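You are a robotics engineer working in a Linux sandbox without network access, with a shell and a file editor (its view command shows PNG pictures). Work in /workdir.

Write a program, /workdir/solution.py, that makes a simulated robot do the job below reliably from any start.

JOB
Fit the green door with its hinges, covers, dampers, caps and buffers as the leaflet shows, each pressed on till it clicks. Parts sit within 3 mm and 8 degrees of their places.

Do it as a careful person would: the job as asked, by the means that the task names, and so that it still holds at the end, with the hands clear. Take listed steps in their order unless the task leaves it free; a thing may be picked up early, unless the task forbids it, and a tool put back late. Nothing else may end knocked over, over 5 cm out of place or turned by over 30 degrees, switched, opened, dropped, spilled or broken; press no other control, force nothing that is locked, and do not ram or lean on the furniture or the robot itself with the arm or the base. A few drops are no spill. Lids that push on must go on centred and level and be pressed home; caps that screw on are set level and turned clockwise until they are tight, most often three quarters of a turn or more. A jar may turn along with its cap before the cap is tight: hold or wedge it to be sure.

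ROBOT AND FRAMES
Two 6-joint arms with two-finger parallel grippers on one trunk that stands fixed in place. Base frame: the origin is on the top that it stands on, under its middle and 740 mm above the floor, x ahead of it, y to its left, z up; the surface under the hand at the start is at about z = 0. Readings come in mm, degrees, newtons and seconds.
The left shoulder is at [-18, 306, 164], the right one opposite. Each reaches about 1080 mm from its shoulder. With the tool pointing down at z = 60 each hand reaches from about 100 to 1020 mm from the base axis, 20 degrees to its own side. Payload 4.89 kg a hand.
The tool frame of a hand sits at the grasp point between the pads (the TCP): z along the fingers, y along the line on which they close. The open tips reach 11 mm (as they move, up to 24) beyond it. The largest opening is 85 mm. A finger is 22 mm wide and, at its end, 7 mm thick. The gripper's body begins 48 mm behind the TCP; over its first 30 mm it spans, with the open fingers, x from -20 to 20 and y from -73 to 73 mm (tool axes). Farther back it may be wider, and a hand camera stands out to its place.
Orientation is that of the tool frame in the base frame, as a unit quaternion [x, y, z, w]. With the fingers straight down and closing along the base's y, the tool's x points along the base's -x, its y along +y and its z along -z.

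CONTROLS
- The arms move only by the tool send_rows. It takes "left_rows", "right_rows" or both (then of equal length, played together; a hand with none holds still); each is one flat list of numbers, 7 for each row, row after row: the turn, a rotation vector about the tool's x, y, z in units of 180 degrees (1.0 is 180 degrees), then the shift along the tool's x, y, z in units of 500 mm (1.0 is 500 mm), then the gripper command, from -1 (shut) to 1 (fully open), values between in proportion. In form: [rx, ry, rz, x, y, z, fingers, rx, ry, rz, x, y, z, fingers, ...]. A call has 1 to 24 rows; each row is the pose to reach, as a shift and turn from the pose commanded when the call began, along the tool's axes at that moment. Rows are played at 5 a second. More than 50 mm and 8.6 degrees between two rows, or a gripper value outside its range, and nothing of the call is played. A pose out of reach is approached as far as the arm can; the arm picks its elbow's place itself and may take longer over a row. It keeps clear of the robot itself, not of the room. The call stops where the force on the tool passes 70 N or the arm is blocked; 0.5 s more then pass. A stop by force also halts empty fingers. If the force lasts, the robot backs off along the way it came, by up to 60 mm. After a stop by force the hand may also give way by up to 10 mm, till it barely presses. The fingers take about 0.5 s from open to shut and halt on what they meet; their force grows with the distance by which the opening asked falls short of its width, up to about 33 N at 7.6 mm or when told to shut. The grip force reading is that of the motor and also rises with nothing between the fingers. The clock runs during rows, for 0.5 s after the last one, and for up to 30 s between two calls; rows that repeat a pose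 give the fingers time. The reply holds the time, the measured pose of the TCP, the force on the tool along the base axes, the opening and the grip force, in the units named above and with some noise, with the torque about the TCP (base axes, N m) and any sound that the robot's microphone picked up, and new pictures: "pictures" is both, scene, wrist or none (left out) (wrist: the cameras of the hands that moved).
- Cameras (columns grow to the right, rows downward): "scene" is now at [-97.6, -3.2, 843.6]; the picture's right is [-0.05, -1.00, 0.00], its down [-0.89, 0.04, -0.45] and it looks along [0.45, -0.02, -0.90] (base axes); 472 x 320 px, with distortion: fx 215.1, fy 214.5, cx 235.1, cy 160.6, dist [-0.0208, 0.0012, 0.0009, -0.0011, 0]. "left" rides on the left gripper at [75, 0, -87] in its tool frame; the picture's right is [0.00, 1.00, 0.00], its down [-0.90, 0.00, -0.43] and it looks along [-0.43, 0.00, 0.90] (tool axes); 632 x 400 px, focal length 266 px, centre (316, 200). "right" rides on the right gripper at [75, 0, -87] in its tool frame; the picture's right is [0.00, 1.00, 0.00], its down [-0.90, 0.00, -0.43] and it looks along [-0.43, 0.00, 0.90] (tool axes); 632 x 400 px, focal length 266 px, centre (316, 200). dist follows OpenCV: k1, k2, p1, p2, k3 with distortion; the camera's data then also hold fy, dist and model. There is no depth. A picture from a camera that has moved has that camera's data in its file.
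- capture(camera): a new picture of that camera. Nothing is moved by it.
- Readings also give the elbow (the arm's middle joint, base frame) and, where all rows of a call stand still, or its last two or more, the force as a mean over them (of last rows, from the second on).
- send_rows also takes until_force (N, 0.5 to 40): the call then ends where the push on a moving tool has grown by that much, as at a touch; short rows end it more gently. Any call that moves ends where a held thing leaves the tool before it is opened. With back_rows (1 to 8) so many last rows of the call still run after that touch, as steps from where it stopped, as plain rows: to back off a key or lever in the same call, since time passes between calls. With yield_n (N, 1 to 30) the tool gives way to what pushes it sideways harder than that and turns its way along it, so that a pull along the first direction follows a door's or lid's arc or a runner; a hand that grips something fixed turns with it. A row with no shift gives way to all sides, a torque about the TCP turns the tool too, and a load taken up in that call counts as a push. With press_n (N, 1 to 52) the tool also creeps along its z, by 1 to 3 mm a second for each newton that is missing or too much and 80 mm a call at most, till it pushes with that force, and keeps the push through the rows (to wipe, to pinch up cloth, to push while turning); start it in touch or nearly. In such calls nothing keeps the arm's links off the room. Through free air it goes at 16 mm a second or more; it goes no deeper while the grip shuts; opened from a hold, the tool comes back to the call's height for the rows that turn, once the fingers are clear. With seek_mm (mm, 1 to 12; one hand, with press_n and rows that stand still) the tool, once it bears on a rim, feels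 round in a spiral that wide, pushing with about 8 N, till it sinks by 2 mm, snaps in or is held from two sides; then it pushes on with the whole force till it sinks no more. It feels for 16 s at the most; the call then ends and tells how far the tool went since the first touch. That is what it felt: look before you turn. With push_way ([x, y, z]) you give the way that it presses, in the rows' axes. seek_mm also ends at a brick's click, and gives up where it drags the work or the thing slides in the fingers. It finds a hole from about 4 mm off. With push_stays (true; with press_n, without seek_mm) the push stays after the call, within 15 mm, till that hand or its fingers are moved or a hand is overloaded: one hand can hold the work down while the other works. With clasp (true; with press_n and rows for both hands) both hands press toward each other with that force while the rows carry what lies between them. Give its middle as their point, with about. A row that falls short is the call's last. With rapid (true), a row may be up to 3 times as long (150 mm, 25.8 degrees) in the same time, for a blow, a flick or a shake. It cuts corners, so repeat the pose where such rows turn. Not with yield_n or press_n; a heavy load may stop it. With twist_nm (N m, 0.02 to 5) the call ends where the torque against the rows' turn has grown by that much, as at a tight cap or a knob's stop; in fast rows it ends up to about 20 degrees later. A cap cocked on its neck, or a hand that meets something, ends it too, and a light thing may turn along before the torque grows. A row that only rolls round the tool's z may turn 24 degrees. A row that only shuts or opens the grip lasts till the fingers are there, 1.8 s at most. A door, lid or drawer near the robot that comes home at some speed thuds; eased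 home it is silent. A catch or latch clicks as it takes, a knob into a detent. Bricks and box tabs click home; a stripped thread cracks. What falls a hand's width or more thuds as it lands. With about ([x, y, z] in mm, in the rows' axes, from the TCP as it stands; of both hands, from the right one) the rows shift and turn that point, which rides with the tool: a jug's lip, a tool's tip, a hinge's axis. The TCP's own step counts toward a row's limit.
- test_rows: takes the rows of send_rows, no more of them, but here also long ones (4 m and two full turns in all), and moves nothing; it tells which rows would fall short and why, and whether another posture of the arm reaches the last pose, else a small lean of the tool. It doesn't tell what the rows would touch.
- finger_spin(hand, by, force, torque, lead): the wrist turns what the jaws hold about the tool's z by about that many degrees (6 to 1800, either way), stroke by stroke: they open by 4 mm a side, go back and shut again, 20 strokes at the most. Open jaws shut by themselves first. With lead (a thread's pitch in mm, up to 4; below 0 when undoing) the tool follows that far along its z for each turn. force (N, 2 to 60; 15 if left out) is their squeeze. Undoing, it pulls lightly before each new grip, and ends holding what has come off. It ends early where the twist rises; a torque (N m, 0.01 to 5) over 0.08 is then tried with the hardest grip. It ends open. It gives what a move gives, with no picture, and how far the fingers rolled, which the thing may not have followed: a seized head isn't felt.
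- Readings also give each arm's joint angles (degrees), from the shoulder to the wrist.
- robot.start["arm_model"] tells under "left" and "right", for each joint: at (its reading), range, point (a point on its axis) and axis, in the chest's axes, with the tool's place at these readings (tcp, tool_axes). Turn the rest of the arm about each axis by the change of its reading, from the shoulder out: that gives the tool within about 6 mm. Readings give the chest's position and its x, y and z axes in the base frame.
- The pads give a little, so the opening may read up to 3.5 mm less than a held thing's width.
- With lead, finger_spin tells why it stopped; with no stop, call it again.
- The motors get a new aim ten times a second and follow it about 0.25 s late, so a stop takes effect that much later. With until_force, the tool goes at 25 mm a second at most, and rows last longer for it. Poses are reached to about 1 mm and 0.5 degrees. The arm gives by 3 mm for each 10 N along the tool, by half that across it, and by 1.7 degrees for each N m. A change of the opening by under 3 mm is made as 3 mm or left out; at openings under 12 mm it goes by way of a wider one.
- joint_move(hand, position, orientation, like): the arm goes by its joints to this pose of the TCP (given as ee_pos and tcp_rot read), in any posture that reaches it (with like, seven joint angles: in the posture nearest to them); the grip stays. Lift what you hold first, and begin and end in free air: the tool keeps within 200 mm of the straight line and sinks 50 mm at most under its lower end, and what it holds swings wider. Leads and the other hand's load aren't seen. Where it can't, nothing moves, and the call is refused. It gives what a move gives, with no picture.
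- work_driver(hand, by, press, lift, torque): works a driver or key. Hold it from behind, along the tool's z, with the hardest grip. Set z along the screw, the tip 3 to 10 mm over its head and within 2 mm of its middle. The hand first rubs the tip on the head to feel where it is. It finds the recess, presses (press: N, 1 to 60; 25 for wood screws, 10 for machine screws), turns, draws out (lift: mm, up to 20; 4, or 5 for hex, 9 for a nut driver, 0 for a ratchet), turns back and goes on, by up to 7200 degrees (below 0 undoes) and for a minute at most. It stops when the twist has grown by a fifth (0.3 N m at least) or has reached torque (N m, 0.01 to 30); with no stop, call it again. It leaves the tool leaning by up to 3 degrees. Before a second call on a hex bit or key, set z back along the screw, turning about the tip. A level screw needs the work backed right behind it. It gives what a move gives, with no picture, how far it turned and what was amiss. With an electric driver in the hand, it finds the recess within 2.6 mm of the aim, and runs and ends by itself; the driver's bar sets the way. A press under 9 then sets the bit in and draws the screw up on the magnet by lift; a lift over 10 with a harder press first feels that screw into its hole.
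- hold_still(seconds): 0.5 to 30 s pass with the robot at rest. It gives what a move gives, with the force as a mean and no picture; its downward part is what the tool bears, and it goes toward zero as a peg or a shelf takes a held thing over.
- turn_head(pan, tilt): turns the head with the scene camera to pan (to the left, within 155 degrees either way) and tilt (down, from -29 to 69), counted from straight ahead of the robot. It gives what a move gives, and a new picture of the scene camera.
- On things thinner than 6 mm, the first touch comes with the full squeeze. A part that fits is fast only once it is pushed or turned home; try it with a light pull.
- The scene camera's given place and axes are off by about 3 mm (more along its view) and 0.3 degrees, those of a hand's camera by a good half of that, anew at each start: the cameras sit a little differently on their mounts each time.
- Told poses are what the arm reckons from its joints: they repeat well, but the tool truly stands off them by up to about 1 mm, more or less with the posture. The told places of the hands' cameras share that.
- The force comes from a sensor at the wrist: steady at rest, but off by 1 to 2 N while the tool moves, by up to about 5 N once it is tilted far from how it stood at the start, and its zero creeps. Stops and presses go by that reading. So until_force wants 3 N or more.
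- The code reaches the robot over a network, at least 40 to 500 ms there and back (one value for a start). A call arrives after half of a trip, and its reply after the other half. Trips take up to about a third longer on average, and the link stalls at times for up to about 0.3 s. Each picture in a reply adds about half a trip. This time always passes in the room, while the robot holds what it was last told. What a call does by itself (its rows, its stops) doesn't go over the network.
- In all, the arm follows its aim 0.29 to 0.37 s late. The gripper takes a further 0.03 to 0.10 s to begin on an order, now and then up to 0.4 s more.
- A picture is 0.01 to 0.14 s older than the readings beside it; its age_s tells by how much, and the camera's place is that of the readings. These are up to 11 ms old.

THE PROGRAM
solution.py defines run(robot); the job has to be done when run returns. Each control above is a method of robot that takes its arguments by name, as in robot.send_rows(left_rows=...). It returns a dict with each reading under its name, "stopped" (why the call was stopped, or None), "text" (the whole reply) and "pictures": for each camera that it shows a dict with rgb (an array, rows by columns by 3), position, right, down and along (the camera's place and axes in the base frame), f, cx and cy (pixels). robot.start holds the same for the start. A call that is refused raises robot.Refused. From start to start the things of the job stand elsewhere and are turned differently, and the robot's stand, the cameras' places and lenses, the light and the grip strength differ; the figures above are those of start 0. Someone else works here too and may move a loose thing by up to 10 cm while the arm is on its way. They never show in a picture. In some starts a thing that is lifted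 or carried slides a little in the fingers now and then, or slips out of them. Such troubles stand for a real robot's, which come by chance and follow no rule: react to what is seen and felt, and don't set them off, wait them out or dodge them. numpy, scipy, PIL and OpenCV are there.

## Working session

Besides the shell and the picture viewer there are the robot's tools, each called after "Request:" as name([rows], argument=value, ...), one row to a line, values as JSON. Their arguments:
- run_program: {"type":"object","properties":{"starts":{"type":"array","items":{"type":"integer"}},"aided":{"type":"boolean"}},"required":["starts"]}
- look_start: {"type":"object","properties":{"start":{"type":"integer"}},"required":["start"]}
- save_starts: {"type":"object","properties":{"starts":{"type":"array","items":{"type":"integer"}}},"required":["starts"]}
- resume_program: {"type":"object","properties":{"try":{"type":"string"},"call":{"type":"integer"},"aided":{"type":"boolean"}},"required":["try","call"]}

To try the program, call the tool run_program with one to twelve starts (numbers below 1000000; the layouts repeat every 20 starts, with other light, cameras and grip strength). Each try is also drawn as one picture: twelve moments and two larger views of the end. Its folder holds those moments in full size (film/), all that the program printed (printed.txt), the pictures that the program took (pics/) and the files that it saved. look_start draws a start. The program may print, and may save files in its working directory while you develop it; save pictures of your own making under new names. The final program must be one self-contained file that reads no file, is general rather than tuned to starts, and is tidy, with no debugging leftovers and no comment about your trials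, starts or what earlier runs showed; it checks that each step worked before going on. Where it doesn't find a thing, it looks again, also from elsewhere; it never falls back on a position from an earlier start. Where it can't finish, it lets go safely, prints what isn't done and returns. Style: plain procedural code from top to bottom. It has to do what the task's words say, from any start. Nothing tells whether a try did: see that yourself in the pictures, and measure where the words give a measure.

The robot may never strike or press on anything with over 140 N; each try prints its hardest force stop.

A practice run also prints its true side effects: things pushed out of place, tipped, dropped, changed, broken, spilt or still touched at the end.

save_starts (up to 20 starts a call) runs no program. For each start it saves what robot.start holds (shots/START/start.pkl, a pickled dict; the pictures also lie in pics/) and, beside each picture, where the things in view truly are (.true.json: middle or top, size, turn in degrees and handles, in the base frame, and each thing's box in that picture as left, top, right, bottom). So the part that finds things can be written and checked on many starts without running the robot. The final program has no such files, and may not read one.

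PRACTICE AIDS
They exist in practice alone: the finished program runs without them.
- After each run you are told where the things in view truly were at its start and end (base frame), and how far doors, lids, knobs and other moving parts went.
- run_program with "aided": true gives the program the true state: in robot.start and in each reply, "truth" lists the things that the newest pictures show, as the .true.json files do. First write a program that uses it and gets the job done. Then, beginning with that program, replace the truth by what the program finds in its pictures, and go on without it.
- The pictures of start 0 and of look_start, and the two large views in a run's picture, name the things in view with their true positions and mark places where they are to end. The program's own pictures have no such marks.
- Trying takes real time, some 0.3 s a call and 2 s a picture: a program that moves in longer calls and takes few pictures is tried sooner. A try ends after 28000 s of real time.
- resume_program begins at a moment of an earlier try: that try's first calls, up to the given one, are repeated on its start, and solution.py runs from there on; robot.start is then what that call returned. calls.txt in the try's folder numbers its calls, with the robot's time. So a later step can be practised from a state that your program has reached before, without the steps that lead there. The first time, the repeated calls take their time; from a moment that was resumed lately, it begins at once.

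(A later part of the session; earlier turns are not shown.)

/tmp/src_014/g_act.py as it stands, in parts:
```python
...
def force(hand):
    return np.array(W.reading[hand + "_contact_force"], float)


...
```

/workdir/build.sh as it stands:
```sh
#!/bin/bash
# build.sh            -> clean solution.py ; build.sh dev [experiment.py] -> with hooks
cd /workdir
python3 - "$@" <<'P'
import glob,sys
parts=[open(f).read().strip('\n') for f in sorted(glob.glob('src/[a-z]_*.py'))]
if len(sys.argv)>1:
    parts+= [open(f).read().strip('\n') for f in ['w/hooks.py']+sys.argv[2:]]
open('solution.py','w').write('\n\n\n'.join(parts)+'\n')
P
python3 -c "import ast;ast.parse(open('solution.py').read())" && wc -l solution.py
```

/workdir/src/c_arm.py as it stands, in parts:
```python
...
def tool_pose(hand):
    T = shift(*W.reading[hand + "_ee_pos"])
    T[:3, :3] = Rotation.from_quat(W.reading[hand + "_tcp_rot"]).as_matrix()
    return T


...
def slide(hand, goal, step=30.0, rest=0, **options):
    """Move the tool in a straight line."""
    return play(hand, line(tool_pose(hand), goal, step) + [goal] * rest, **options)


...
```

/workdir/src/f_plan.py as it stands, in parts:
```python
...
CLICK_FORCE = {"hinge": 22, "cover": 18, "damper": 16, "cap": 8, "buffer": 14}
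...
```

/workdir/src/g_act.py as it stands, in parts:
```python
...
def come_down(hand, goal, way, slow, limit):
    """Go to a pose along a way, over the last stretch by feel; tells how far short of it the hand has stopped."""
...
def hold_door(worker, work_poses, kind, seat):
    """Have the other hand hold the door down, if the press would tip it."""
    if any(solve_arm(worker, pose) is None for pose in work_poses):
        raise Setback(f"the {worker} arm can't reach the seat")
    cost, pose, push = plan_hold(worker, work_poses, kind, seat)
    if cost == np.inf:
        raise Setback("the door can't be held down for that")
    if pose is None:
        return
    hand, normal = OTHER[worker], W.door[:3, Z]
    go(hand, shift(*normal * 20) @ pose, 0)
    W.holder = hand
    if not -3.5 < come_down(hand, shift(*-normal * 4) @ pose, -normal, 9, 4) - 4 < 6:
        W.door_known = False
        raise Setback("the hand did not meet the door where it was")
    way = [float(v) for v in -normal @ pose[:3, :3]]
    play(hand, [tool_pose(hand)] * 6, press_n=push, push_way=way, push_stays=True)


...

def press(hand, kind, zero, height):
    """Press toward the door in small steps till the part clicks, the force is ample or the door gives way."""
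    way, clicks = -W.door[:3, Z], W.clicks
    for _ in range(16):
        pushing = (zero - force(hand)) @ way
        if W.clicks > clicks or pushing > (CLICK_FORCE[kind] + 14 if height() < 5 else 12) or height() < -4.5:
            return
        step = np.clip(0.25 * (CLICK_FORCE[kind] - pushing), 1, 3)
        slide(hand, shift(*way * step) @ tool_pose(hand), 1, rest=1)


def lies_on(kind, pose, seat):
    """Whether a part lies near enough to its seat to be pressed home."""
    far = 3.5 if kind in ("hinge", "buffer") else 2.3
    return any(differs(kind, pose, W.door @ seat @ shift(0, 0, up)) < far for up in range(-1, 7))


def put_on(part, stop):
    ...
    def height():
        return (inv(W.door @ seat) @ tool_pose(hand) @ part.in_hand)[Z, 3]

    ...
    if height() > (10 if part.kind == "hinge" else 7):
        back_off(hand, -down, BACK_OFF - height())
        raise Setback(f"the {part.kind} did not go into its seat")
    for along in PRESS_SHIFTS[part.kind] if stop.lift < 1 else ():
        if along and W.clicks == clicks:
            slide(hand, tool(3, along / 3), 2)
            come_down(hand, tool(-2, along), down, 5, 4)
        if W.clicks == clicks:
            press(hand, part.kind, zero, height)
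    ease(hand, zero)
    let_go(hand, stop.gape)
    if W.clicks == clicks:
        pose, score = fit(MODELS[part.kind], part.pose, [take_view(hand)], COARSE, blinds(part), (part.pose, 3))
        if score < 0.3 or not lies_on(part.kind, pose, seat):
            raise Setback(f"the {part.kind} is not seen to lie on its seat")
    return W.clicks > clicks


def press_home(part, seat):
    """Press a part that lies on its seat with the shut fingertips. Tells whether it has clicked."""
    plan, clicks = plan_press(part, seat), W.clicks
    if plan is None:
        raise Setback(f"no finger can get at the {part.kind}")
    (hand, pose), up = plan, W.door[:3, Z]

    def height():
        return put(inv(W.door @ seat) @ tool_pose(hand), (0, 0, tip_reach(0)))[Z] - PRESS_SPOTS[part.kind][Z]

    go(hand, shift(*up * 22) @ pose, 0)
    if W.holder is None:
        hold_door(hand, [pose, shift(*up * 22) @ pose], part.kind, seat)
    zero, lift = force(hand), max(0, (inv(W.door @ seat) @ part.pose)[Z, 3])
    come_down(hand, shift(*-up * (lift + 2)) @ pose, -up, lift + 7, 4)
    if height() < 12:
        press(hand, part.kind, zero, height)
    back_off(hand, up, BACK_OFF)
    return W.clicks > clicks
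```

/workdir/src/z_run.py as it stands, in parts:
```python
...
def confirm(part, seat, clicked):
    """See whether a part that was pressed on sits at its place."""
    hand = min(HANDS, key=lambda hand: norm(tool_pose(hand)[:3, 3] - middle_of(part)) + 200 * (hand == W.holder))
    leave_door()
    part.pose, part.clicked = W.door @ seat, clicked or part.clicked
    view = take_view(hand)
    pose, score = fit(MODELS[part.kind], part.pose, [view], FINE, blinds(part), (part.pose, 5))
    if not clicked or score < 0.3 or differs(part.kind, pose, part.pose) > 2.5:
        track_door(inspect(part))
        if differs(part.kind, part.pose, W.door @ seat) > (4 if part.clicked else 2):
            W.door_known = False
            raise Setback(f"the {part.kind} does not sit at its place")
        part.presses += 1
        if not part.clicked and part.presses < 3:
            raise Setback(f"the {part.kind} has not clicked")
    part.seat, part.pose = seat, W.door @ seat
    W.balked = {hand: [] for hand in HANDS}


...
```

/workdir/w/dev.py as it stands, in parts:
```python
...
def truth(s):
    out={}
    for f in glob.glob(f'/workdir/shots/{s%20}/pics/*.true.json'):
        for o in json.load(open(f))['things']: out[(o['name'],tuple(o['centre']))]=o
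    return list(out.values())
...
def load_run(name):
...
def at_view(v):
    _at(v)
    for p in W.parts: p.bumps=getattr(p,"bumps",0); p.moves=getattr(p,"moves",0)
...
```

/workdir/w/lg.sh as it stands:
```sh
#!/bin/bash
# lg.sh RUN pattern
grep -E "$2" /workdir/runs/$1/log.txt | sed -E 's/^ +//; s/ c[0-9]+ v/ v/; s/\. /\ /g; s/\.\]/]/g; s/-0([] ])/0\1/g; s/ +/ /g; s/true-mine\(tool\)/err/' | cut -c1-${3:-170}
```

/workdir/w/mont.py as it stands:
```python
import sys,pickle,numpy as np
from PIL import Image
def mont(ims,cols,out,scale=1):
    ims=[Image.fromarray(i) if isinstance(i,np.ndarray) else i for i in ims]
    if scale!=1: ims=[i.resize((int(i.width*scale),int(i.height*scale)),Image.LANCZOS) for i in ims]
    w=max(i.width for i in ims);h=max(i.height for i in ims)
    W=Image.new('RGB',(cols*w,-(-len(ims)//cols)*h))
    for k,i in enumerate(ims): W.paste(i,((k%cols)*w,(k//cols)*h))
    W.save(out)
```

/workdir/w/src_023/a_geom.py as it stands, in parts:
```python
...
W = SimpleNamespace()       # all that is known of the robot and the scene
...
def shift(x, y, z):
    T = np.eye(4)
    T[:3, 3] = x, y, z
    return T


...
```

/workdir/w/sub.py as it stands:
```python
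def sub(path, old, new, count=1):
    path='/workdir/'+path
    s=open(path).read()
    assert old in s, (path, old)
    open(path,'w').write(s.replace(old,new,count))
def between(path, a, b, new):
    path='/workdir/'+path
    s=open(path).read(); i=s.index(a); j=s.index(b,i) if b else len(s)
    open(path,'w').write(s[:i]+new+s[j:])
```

```bash
cd /workdir; w/lg.sh 023_start45 "==|plan_carry|Setback|put_on|press|shove|track_door|inspect" 165 | grep -v "NONE" | sed -n 1,200p | grep -B5 -A1 "Setback" | cut -c1-165 | head -70
```

```text
[201 v33] track_door 0.76 d[-0.4 0 0][0 0 0]
<c117> stopped in row 3 (right hand): it sank and bears again, or is held from two sides; the commanded pose is now the measured one | time_s: 211.0 left_ee_pos: [36
[229 v34] press 0.9->-4.8 f[-2 -1 13] clicks 0
[243 v37] inspect hinge l [206.2 204.3 34.7][-173 0.2 0] moved 2.0 m0.75
[243 v37] track_door 0.68 d[-0.9 -1.5 0][0.1 0 0]
Setback: the hinge has not clicked.
== hinge c140 t243 setbacks 1
--
[338 v49] plan_carry cover to seat c29 l w69/85 t15 at [ 1 0 16] room 1 e6 -> l w69/81 t15 at [ 1 0 16] room 0 e6 [214 207] cpu 0
[359 v51] track_door 0.70 d[-0.5 -0.3 0][0.2 0 0]
[372 v53] track_door 0.69 d[0.1 0 0][-0.2 0 0]
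[386 v53] press 1.3->-0.4 f[-7 2 19] clicks 1
== damper c241 t394 setbacks 0
Setback: a damper is not where it was thought to be.
== damper c245 t400 setbacks 1
--
[614 v80] press 1.0->-1.8 f[-2 -1 6] clicks 1
== cap c386 t624 setbacks 0
[633 v83] inspect cap l [359.2 446.2 15][95.2 0 0] moved 1.6 m0.61
[633 v83] plan_carry cap to seat c17 l w22/29 t0 at [0 0 20] room 8 e10 -> l w22/34 t0 at [0 0 20] room 0 e7 [141 198] cpu 0
[654 v85] track_door 0.69 d[0.2 0.3 0][-0.1 1.5 -2.4]
Setback: the cap or the door has shifted.
== cap c400 t654 setbacks 1
--
== buffer c453 t736 setbacks 0
[744 v96] inspect buffer l [471.5 490.2 15.8][96.7 90 -180] moved 3.4 m0.65
[744 v96] plan_carry buffer to seat c46 l w8/28 t0 at [-20 0 -14] room 0 e0 -> r w14/26 t0 at [0 0 25] room 0 e3 lift 3 [386 -47] HANDOVER cpu 11
[800 v100] track_door 0.56 d[0.3 0 -0.1][-0.5 1.2 -1.4]
[803 v102] track_door 0.61 d[1.9 0.3 3.7][0.5 0.3 -1.4]
Setback: the buffer is not seen to lie on its seat.
== buffer c490 t810 setbacks 1
[816 v105] inspect buffer r [386.2 -44.9 46.6][132.8 -8.5 23] moved 7.8 m0.65
[816 v105] plan_carry buffer to seat c40 r w14/21 t24 at [ 7 0 28] room 20 e24 -> r w14/26 t3 at [ 7 0 28] room 0 e0 [384 -45] cpu 1
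[838 v107] track_door 0.64 d[0.1 -0.5 0][0 0 0]
[841 v109] track_door 0.75 d[0.2 0 -0.9][0.1 0 0.6]
[853 v109] press -1.3->-5.8 f[ 2 -1 4] clicks 0
Setback: the buffer is not seen to lie on its seat.
== buffer c522 t858 setbacks 2
[863 v112] inspect buffer r [384 -44.6 42.5][52.4 -2.2 -1.3] moved 7.5 m0.81
[874 v112] press -2.3->-5.4 f[0 0 0] clicks 0
[881 v115] inspect buffer r [384.7 -44.8 42.7][-111.3 3.7 2.1] moved 2.0 m0.70
[881 v115] track_door 0.47 d[-0.2 0.3 0][-0.1 0 0]
Setback: the buffer does not sit at its place.
== buffer c539 t881 setbacks 3
--
[927 v125] track_door 0.75 d[1.3 -0.1 0][-0.1 0 0]
[930 v127] track_door 0.70 d[0.4 -0.1 0][0 0 0]
[952 v128] press -1.4->-4.6 f[0 0 1] clicks 0
[959 v131] inspect buffer r [384.3 -45.6 42.5][7.1 -3.6 0.8] moved 1.6 m0.71
[959 v131] track_door 0.59 d[-0.3 -0.1 0][0.1 0 0]
Setback: the buffer has not clicked.
== buffer c592 t959 setbacks 0
[966 v133] inspect buffer r [257.1 -166 16][22.1 82.9 180] moved 2.5 m0.79
[966 v133] plan_carry buffer to seat c53 r w8/28 t7 at [-20 0 -14] room 0 e4 -> l w14/26 t3 at [0 0 25] room 0 e7 lift 3 [344 268] HANDOVER cpu 11
Setback: the left arm did not get where it was sent: it fell short.
== buffer c610 t1005 setbacks 1
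```

```bash
cd /workdir; w/lg.sh 023_start45 "." 175 | sed -n '/== hinge c/,/== cover/p' | grep -v "plan_carry.*NONE" | sed -n 14,48p; echo ...; w/lg.sh 023_start45 "." 175 | sed -n '/== cap c386/,$p' | head -120 | grep -v "check_hand\|come_down . short -\?0\.[0-9]$"
```

```text
[139 v26] press 0.1->-1.4 f[-4 2 20] clicks 1
[142 v27] confirm hinge DONE clicked True
== hinge c80 t142 setbacks 0
[147 v29] inspect hinge r [419.3 -167.5 25.1][0.1 0.2 0.1] moved 1.6 m0.71
[147 v29] plan_carry hinge to seat c17 r w16/36 t0 at [31 0 32] room 0 e0 -> r w16/28 t0 at [31 0 32] room 0 e16 [205 205] cpu 2
[161 v30] come_down r short 0.2
[162 v30] close_on o16.1 f[0 0 1]
[179 v31] check_hand 0.65 o16.1 d[2.1 -0.6 -0.5][0 -0.1 0] err [ 1.5 0.3 -0.8]
[179 v31] track_door 0.63 d[0.5 0.4 0][0 0 0]
[179 v31] plan_leave r w16/28 t0 at [29 1 33] room 0 e0
[195 v31] come_down l short 4.5
[197 v31] hold_door (([ 59.9, -80.2, 0.3]), ([-4., 1., 16]))
[201 v33] check_hand 0.71 o16.1 d[-0.2 0.1 0.1][0 0 0] err [ 1.6 0.7 -0.7]
[201 v33] track_door 0.76 d[-0.4 0 0][0 0 0]
[208 v33] come_down r short 11.8
<c117> stopped in row 3 (right hand): it sank and bears again, or is held from two sides; the commanded pose is now the measured one | time_s: 211.0 left_ee_pos: [369.6, 170.5
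[211 v33] feel_in moved [-1 0.1 -9.6]
[222 v34] come_down r short 2.8
[229 v34] press 0.9->-4.8 f[-2 -1 13] clicks 0
[243 v37] inspect hinge l [206.2 204.3 34.7][-173 0.2 0] moved 2.0 m0.75
[243 v37] track_door 0.68 d[-0.9 -1.5 0][0.1 0 0]
Setback: the hinge has not clicked.
== hinge c140 t243 setbacks 1
[249 v39] inspect hinge l [205.4 204.4 34.9][-173 0.2 0.1] moved 0.8 m0.74
[266 v39] come_down r short 3.4
[268 v39] hold_door (([-160.4, -39.9, -0.7]), ([-4., -3., 17]))
[271 v39] come_down l short 2.2
[276 v39] press 0.2->-1.4 f[-3 4 20] clicks 1
[282 v40] confirm hinge DONE clicked True
== cover c164 t282 setbacks 0
...
== cap c386 t624 setbacks 0
[633 v83] inspect cap l [359.2 446.2 15][95.2 0 0] moved 1.6 m0.61
[633 v83] plan_carry cap to seat c17 l w22/29 t0 at [0 0 20] room 8 e10 -> l w22/34 t0 at [0 0 20] room 0 e7 [141 198] cpu 0
[648 v84] close_on o22.4 f[-1 0 1]
[654 v85] track_door 0.69 d[0.2 0.3 0][-0.1 1.5 -2.4]
[654 v85] plan_leave None
Setback: the cap or the door has shifted.
== cap c400 t654 setbacks 1
[654 v86] plan_leave None
[654 v86] plan_leave l w22/34 t2 at [ 1 -1 21] room 0 e0
[669 v87] come_down l short 2.3
== cap c410 t672 setbacks 1
[680 v89] inspect cap l [289.1 100.6 40.2][-162 1.9 1.7] moved 0.9 m0.70
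[680 v89] plan_carry cap to seat c20 l w22/42 t17 at [-1 0 22] room 0 e4 -> l w22/34 t13 at [-1 0 22] room 0 e8 [140 198] cpu 1
[694 v90] close_on o22.4 f[0 0 1]
[703 v91] track_door 0.70 d[0.2 -0.2 0][0 0 0]
[715 v91] hold_door (([-119.9, -59.9, -5.8]), ([-3., -3., 17]))
[717 v93] track_door 0.67 d[2 -1.3 8][0 2.4 1.3]
[717 v93] plan_leave l w22/34 t15 at [-2 1 22] room 0 e0
[725 v93] come_down l short 3.3
[728 v93] press 1.3->0.1 f[-1 0 7] clicks 1
[736 v94] confirm cap DONE clicked True
== buffer c453 t736 setbacks 0
[744 v96] inspect buffer l [471.5 490.2 15.8][96.7 90 -180] moved 3.4 m0.65
[744 v96] plan_carry buffer to seat c46 l w8/28 t0 at [-20 0 -14] room 0 e0 -> r w14/26 t0 at [0 0 25] room 0 e3 lift 3 [386 -47] HANDOVER cpu 11
[773 v97] close_on o7.3 f[0 0 1]
[790 v99] close_on o12.9 f[ 1 -2 1]
[800 v100] track_door 0.56 d[0.3 0 -0.1][-0.5 1.2 -1.4]
[800 v100] hold_door None
[803 v102] track_door 0.61 d[1.9 0.3 3.7][0.5 0.3 -1.4]
[803 v102] plan_leave r w14/26 t3 at [ 0 0 25] room 0 e0 lift 3
Setback: the buffer is not seen to lie on its seat.
== buffer c490 t810 setbacks 1
[816 v105] inspect buffer r [386.2 -44.9 46.6][132.8 -8.5 23] moved 7.8 m0.65
[816 v105] plan_carry buffer to seat c40 r w14/21 t24 at [ 7 0 28] room 20 e24 -> r w14/26 t3 at [ 7 0 28] room 0 e0 [384 -45] cpu 1
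[832 v106] close_on o13.3 f[ 1 1 0]
[838 v107] track_door 0.64 d[0.1 -0.5 0][0 0 0]
[838 v107] hold_door None
[841 v109] track_door 0.75 d[0.2 0 -0.9][0.1 0 0.6]
[853 v109] press -1.3->-5.8 f[ 2 -1 4] clicks 0
Setback: the buffer is not seen to lie on its seat.
== buffer c522 t858 setbacks 2
[863 v112] inspect buffer r [384 -44.6 42.5][52.4 -2.2 -1.3] moved 7.5 m0.81
[865 v112] hold_door None
[874 v112] press -2.3->-5.4 f[0 0 0] clicks 0
[881 v115] inspect buffer r [384.7 -44.8 42.7][-111.3 3.7 2.1] moved 2.0 m0.70
[881 v115] track_door 0.47 d[-0.2 0.3 0][-0.1 0 0]
Setback: the buffer does not sit at its place.
== buffer c539 t881 setbacks 3
[902 v121] search_door [291.5 101.4 35][97.2 1.3 -2.2]
[907 v123] inspect buffer r [384.8 -44.9 42.8][-90.8 3.2 3.3] moved 0.9 m0.72
[907 v123] plan_carry buffer to seat c6 r w14/34 t5 at [-8 0 25] room 0 e2 -> r w14/26 t3 at [-8 0 25] room 0 e3 lift 3 [384 -46] cpu 1
[920 v124] close_on o13.6 f[0 0 1]
[927 v125] track_door 0.75 d[1.3 -0.1 0][-0.1 0 0]
[927 v125] hold_door None
[930 v127] track_door 0.70 d[0.4 -0.1 0][0 0 0]
[943 v128] hold_door None
[952 v128] press -1.4->-4.6 f[0 0 1] clicks 0
[959 v131] inspect buffer r [384.3 -45.6 42.5][7.1 -3.6 0.8] moved 1.6 m0.71
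[959 v131] track_door 0.59 d[-0.3 -0.1 0][0.1 0 0]
Setback: the buffer has not clicked.
== buffer c592 t959 setbacks 0
[966 v133] inspect buffer r [257.1 -166 16][22.1 82.9 180] moved 2.5 m0.79
[966 v133] plan_carry buffer to seat c53 r w8/28 t7 at [-20 0 -14] room 0 e4 -> l w14/26 t3 at [0 0 25] room 0 e7 lift 3 [344 268] HANDOVER cpu 11
[994 v134] close_on o7.3 f[ 0 0 0]
<c609> SHORT left at [ 65 -2 124 114 135 102] gap 28 goal [ 67 2 124 118 137 106] other [47 40 66 64 83 12]
Setback: the left arm did not get where it was sent: it fell short.
== buffer c610 t1005 setbacks 1
[1005 v135] plan_leave None
[1005 v135] plan_leave r w8/20 t0 at [-24 0 -11] room 0 e0
== buffer c620 t1020 setbacks 1
[1026 v138] inspect buffer r [260.6 -157.2 16.5][65.7 88.4 -180] moved 4.4 m0.73
[1026 v138] plan_carry buffer to seat c52 r w8/28 t2 at [-20 0 -14] room 0 e2 -> l w14/26 t3 at [0 0 25] room 0 e7 lift 3 [344 268] HANDOVER cpu 11
[1051 v139] close_on o7.3 f[0 0 0]
[1075 v141] close_on o12.9 f[-1 -1 1]
[1085 v142] track_door 0.61 d[-0.5 0 0][0.1 0 0]
[1097 v142] hold_door (([-159.8, 19.7, -4.1]), ([-4., -3., 17]))
[1100 v144] track_door 0.63 d[1 1.2 0.4][-0.1 1.1 -2.2]
[1120 v145] come_down l short 1.9
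[1125 v145] press -0.1->-1.3 f[-4 1 16] clicks 1
[1131 v146] confirm buffer DONE clicked True
== buffer c684 t1131 setbacks 4
[1136 v148] inspect buffer r [384.1 -45.6 42.7][33.4 -6.8 -3.6] moved 1.3 m0.76
[1138 v148] hold_door None
[1146 v148] come_down r short 1.4
```

```bash
cd /workdir; w/lg.sh 023_start45 "." 175 | tail -12; python3 - <<'P'
exec(open('/workdir/w/dev.py').read())
views,log=load_run('023_start45')
for v in views[20:]:
    at_view(v)
    d=[o for o in (v.truth or []) if 'door' in o['name'] and 'buffer' not in o['name']] if isinstance(v.truth,list) else v.truth
    if v.number in (20,33,39,53,80,83,85,89,91,93,94,100,102,105,107,109,112,115,121,125,131,142,144,146,148):
        print(v.number,W.door[:3,3].round(1),Rotation.from_matrix(W.door[:3,:3]).as_euler('ZYX',degrees=True).round(1),[{k:o[k] for k in o if k not in('name','box')} for o in d] if isinstance(d,list) else str(d)[:200])
P
```

```text
[1108 v144] come_down l short 0.8
[1120 v145] come_down l short 1.9
[1125 v145] press -0.1->-1.3 f[-4 1 16] clicks 1
[1131 v146] confirm buffer DONE clicked True
== buffer c684 t1131 setbacks 4
[1136 v148] inspect buffer r [384.1 -45.6 42.7][33.4 -6.8 -3.6] moved 1.3 m0.76
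[1138 v148] hold_door None
[1146 v148] come_down r short 1.4
[1151 v148] press -0.7->-2.0 f[-1 0 12] clicks 1
[1154 v149] confirm buffer DONE clicked True
All parts are fitted.
dev: sim 1157.8 real 2033 cpu 103 views 150
20 [292.3 101.   34.2] [97.3 -0.   0.2] [{'centre': [293.0, 101.0, 25.0], 'size': [360.0, 190.0, 19.0], 'yaw': 97.0, 'tilt': 0, 'foot_top_z': [15.0, 34.0]}]
33 [291.3 100.9  34.2] [97.3 -0.   0.2] [{'centre': [293.0, 101.0, 24.0], 'size': [360.0, 190.0, 19.0], 'yaw': 97.0, 'tilt': 0, 'foot_top_z': [15.0, 34.0]}]
39 [293.2 100.1  34.2] [97.3 -0.   0.2] [{'centre': [293.0, 101.0, 25.0], 'size': [360.0, 190.0, 19.0], 'yaw': 97.0, 'tilt': 0, 'foot_top_z': [15.0, 34.0]}]
53 [292.7 100.5  34.2] [97.4 -0.   0.2] [{'centre': [293.0, 101.0, 24.0], 'size': [360.0, 190.0, 19.0], 'yaw': 97.0, 'tilt': 0, 'foot_top_z': [15.0, 34.0]}]
80 [292.4 101.7  35.1] [97.2  1.1 -2.3] [{'centre': [294.0, 101.0, 24.0], 'size': [360.0, 190.0, 19.0], 'yaw': 97.0, 'tilt': 0, 'foot_top_z': [15.0, 34.0]}]
83 [293.1 101.3  34.3] [97.2 -0.2  0.3] [{'centre': [293.0, 102.0, 25.0], 'size': [360.0, 190.0, 19.0], 'yaw': 97.0, 'tilt': 3, 'foot_top_z': [7.0, 43.0]}]
85 [293.1 101.3  34.3] [97.2 -0.2  0.3] [{'centre': [293.0, 102.0, 25.0], 'size': [360.0, 190.0, 19.0], 'yaw': 97.0, 'tilt': 3, 'foot_top_z': [7.0, 43.0]}]
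89 [292.8 101.5  34.4] [97.2  1.3 -2.2] [{'centre': [293.0, 102.0, 25.0], 'size': [360.0, 190.0, 19.0], 'yaw': 97.0, 'tilt': 3, 'foot_top_z': [7.0, 43.0]}]
91 [292.8 101.5  34.4] [97.2  1.3 -2.2] [{'centre': [293.0, 102.0, 25.0], 'size': [360.0, 190.0, 19.0], 'yaw': 97.0, 'tilt': 3, 'foot_top_z': [7.0, 43.0]}]
93 [293.  101.7  34.4] [97.2  1.3 -2.2] [{'centre': [294.0, 101.0, 24.0], 'size': [360.0, 190.0, 19.0], 'yaw': 97.0, 'tilt': 0, 'foot_top_z': [15.0, 34.0]}]
94 [293.9 100.8  33.9] [97.1 -0.   0.2] [{'centre': [294.0, 102.0, 25.0], 'size': [360.0, 190.0, 19.0], 'yaw': 97.0, 'tilt': 3, 'foot_top_z': [7.0, 43.0]}]
100 [293.9 100.8  33.9] [97.1 -0.   0.2] [{'centre': [294.0, 102.0, 25.0], 'size': [360.0, 190.0, 19.0], 'yaw': 97.0, 'tilt': 3, 'foot_top_z': [7.0, 43.0]}]
102 [293.9 101.2  33.8] [96.6  1.1 -1.2] [{'centre': [294.0, 102.0, 25.0], 'size': [360.0, 190.0, 19.0], 'yaw': 97.0, 'tilt': 3, 'foot_top_z': [7.0, 43.0]}]
105 [292.1 102.2  34.7] [97.1  1.5 -2.5] [{'centre': [294.0, 102.0, 25.0], 'size': [360.0, 190.0, 19.0], 'yaw': 97.0, 'tilt': 3, 'foot_top_z': [7.0, 43.0]}]
107 [292.1 102.2  34.7] [97.1  1.5 -2.5] [{'centre': [293.0, 102.0, 25.0], 'size': [360.0, 190.0, 19.0], 'yaw': 97.0, 'tilt': 3, 'foot_top_z': [7.0, 43.0]}]
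109 [292.6 102.4  34.8] [97.1  1.5 -2.5] [{'centre': [293.0, 102.0, 25.0], 'size': [360.0, 190.0, 19.0], 'yaw': 97.0, 'tilt': 3, 'foot_top_z': [7.0, 43.0]}]
112 [292.5 102.4  35.6] [97.2  1.1 -2.1] [{'centre': [293.0, 102.0, 25.0], 'size': [360.0, 190.0, 19.0], 'yaw': 97.0, 'tilt': 3, 'foot_top_z': [7.0, 43.0]}]
115 [292.5 102.4  35.6] [97.2  1.1 -2.1] [{'centre': [293.0, 102.0, 25.0], 'size': [360.0, 190.0, 19.0], 'yaw': 97.0, 'tilt': 3, 'foot_top_z': [7.0, 43.0]}]
121 [290.4 101.2  34.4] [97.2  1.2 -2.2] [{'centre': [293.0, 102.0, 25.0], 'size': [360.0, 190.0, 19.0], 'yaw': 97.0, 'tilt': 3, 'foot_top_z': [7.0, 43.0]}]
125 [291.5 101.4  35. ] [97.2  1.3 -2.2] [{'centre': [293.0, 102.0, 25.0], 'size': [360.0, 190.0, 19.0], 'yaw': 97.0, 'tilt': 3, 'foot_top_z': [7.0, 43.0]}]
131 [291.8 102.5  35. ] [97.1  1.3 -2.2] [{'centre': [293.0, 102.0, 25.0], 'size': [360.0, 190.0, 19.0], 'yaw': 97.0, 'tilt': 3, 'foot_top_z': [7.0, 43.0]}]
142 [291.9 102.3  35. ] [97.2  1.3 -2.2] [{'centre': [293.0, 102.0, 25.0], 'size': [360.0, 190.0, 19.0], 'yaw': 97.0, 'tilt': 3, 'foot_top_z': [7.0, 43.0]}]
144 [292.  101.8  35. ] [97.3  1.3 -2.2] [{'centre': [294.0, 102.0, 24.0], 'size': [360.0, 190.0, 19.0], 'yaw': 97.0, 'tilt': 0, 'foot_top_z': [15.0, 34.0]}]
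146 [293.  101.1  35.3] [97.2  0.2  0. ] [{'centre': [293.0, 102.0, 25.0], 'size': [360.0, 190.0, 19.0], 'yaw': 97.0, 'tilt': 3, 'foot_top_z': [7.0, 43.0]}]
148 [293.  101.1  35.3] [97.2  0.2  0. ] [{'centre': [293.0, 102.0, 25.0], 'size': [360.0, 190.0, 19.0], 'yaw': 97.0, 'tilt': 3, 'foot_top_z': [7.0, 43.0]}]
```

```bash
cd /workdir; ls runs/023_start45 runs/023_start45/film | head -30
```

```text
runs/023_start45:
calls.txt
dev.pkl
film
film.png
log.txt
pics
printed.txt
solution.py

runs/023_start45/film:
00_0s.png
01_40s.png
02_95s.png
03_133s.png
04_192s.png
05_271s.png
06_381s.png
07_528s.png
08_727s.png
09_850s.png
10_994s.png
11_1158s.png
```

```bash
cd /workdir; grep -n "BOARD_TOP *[,=]\|\"door\": \|DOOR_" src/b_models.py | head; grep -n '"door": ' -A4 src/b_models.py | head -12; grep -n "def heading" -A3 src/*.py; python3 - <<'P'
exec(open('/workdir/w/dev.py').read())
print([[o['tilt'] for o in truth(s) if 'cupboard' in o['name']][:1] for s in range(20)])
P
grep -n "\"press\"\|hold_door" w/hooks.py
```

```text
78:DOOR_THICKNESS, BOARD_TOP, STRIP_TOP, JIG_TOP = 19.0, 9.0, 15.0, 25.0
86:    "door": make_model(
87:        [block(-180, 180, -95, 95, -DOOR_THICKNESS, 0)],
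93:        + [block(s * 100, s * 140, -125, 55, BOARD_TOP, STRIP_TOP) for s in (-1, 1)]
94:        + [block(s * 215, s * 385, 25, 95, BOARD_TOP, JIG_TOP) for s in (-1, 1)],
134:    + [box(s * x0, s * x1, y0, y1, BOARD_TOP, z) for s in (-1, 1) for x0, x1, y0, y1, z in (
86:    "door": make_model(
87-        [block(-180, 180, -95, 95, -DOOR_THICKNESS, 0)],
88-        [disc(*put(cup, (-6, y, 0)), 4) for cup in CUPS for y in (-24, 24)]
89-        + [disc(*hole[:3, 3], 4) for hole in BUFFER_HOLES],
90-        [disc(*cup[:3, 3], 17.6, 32) for cup in CUPS], step=6),
src/a_geom.py:74:def heading(T):
src/a_geom.py-75-    return math.degrees(math.atan2(T[1, 0], T[0, 0]))
src/a_geom.py-76-
src/a_geom.py-77-
[[0], [0], [0], [0], [2], [0], [2], [0], [0], [0], [2], [2], [0], [0], [0], [0], [2], [2], [0], [0]]
90:trace("press", lambda h, k, z, height: (height(), W.clicks), lambda r, b, h, k, z, height: f"{b[0]:.1f}->{height():.1f} f{(force(h) - z).round(0)} clicks {W.clicks - b[1]}")
92:trace("hold_door", None, lambda r, b, *a: f"{W.holder and (put(inv(W.door), put(tool_pose(W.holder), (0, 0, tip_reach(0)))).round(1), force(W.holder).round(0))}".replace("array", ""))
```

```bash
cd /workdir; cat > /tmp/e3.py <<'P'
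exec(open('/workdir/w/sub.py').read())
between('src/g_act.py','def press(hand, kind, zero, height):','def lies_on(','''def press(hand, part, zero, height):
    """Press toward the door in small steps till the part clicks, the force is ample or the door gives way.

    After a setback the door is allowed to rock. Tells whether the force was ample.
    """
    way, clicks, needed, slack = -W.door[:3, Z], W.clicks, CLICK_FORCE[part.kind], 7 * (part.setbacks > 0)
    for _ in range(20):
        pushing = (zero - force(hand)) @ way
        if W.clicks > clicks or pushing > (needed + 14 if height() < 5 + slack else 12) or height() < -4.5 - slack:
            break
        slide(hand, shift(*way * np.clip(0.25 * (needed - pushing), 1, 3)) @ tool_pose(hand), 1, rest=1)
    return (zero - force(hand)) @ way > needed + 8


''')
sub('src/g_act.py','''            press(hand, part.kind, zero, height)
''','''            press(hand, part, zero, height)
''')
sub('src/g_act.py','''    if height() < 12:
        press(hand, part.kind, zero, height)
''','''    if height() < 12:
        part.presses += press(hand, part, zero, height)
''')
sub('src/z_run.py','''        part.presses += 1
''','')
P
python3 /tmp/e3.py; grep -n "presses" src/*.py; sed -n 90,120p w/hooks.py | cut -c1-220
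```

```text
src/e_look.py:297:                           clicked=False, presses=0, bumps=0, moves=0, setbacks=0)
src/f_plan.py:23:# Where a fingertip presses each kind home, and with about what force it clicks.
src/g_act.py:256:        part.presses += press(hand, part, zero, height)
src/z_run.py:97:        if not part.clicked and part.presses < 3:
trace("press", lambda h, k, z, height: (height(), W.clicks), lambda r, b, h, k, z, height: f"{b[0]:.1f}->{height():.1f} f{(force(h) - z).round(0)} clicks {W.clicks - b[1]}")
trace("close_on", None, lambda r, b, p, pose, stop: f"o{opening(stop.hand)} f{force(stop.hand).round(0)}")
trace("hold_door", None, lambda r, b, *a: f"{W.holder and (put(inv(W.door), put(tool_pose(W.holder), (0, 0, tip_reach(0)))).round(1), force(W.holder).round(0))}".replace("array", ""))
trace("calibrate", None, lambda r, b, v: f"{r:.2f} door {_brief(W.door)} rise {W.rise[2, 3]:.1f}")
trace("search_door", None, lambda r, b: _brief(W.door))
trace("search_part", None, lambda r, b, p: _brief(p.pose))
trace("take_stock", None, lambda r, b, v: " ".join(f"{p.kind[:3]}{None if p.pose is None else middle_of(p).round()}" for p in W.parts) + f" gains {W.gains['left']} {W.gains['right']}")
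trace("confirm", None, lambda r, b, p, seat, c: f"{p.kind} DONE clicked {c}")
def _short(r, b, hand, poses, **o):
    q = W.balked[hand][-1] if W.balked[hand] else None
    e = hand_balls(opening(hand), W.load[hand])
    keep, W.balked[hand] = W.balked[hand], []
    g = arm_gap(hand, posture(hand), e, scene_boxes(), standing_balls(OTHER[hand])); W.balked[hand] = keep
    return f"{hand} at {posture(hand).round()} gap {g:.0f} goal {None if q is None else q.round()} other {posture(OTHER[hand]).round()}"
_play = play
def play(hand, poses, **o):
    r = _play(hand, poses, **o)
    if r == "it fell short": print(f"  <c{DEV.calls}> SHORT", _short(r, None, hand, poses))
    return r
def _true(view, part):
    if not DEV.reply.get("truth"): return ""
    mine = put(view.tool @ part.in_hand, MODELS[part.kind].middle)
    c = min((np.array(o["centre"], float) for o in DEV.reply["truth"] if "centre" in o), key=lambda c: norm(c - mine))
    return f" true-mine(tool) {((c - mine) @ view.tool[:3, :3]).round(1)}"

_attempt = attempt
def attempt(step, *a):
    def traced(*a):
        try: return step(*a)
        except Setback: raise
        except Exception:
```

```bash
cd /workdir; cat > /tmp/e4.py <<'P'
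exec(open('/workdir/w/sub.py').read())
sub('src/g_act.py','''    if not -3.5 < come_down(hand, shift(*-normal * 4) @ pose, -normal, 9, 4) - 4 < 6:
''','''    if not 1 < come_down(hand, shift(*-normal * 12) @ pose, -normal, 17, 4) < 18:
''')
P
python3 /tmp/e4.py; ./build.sh dev; awk 'length>120' src/*.py | head
```

```text
2566 solution.py
```

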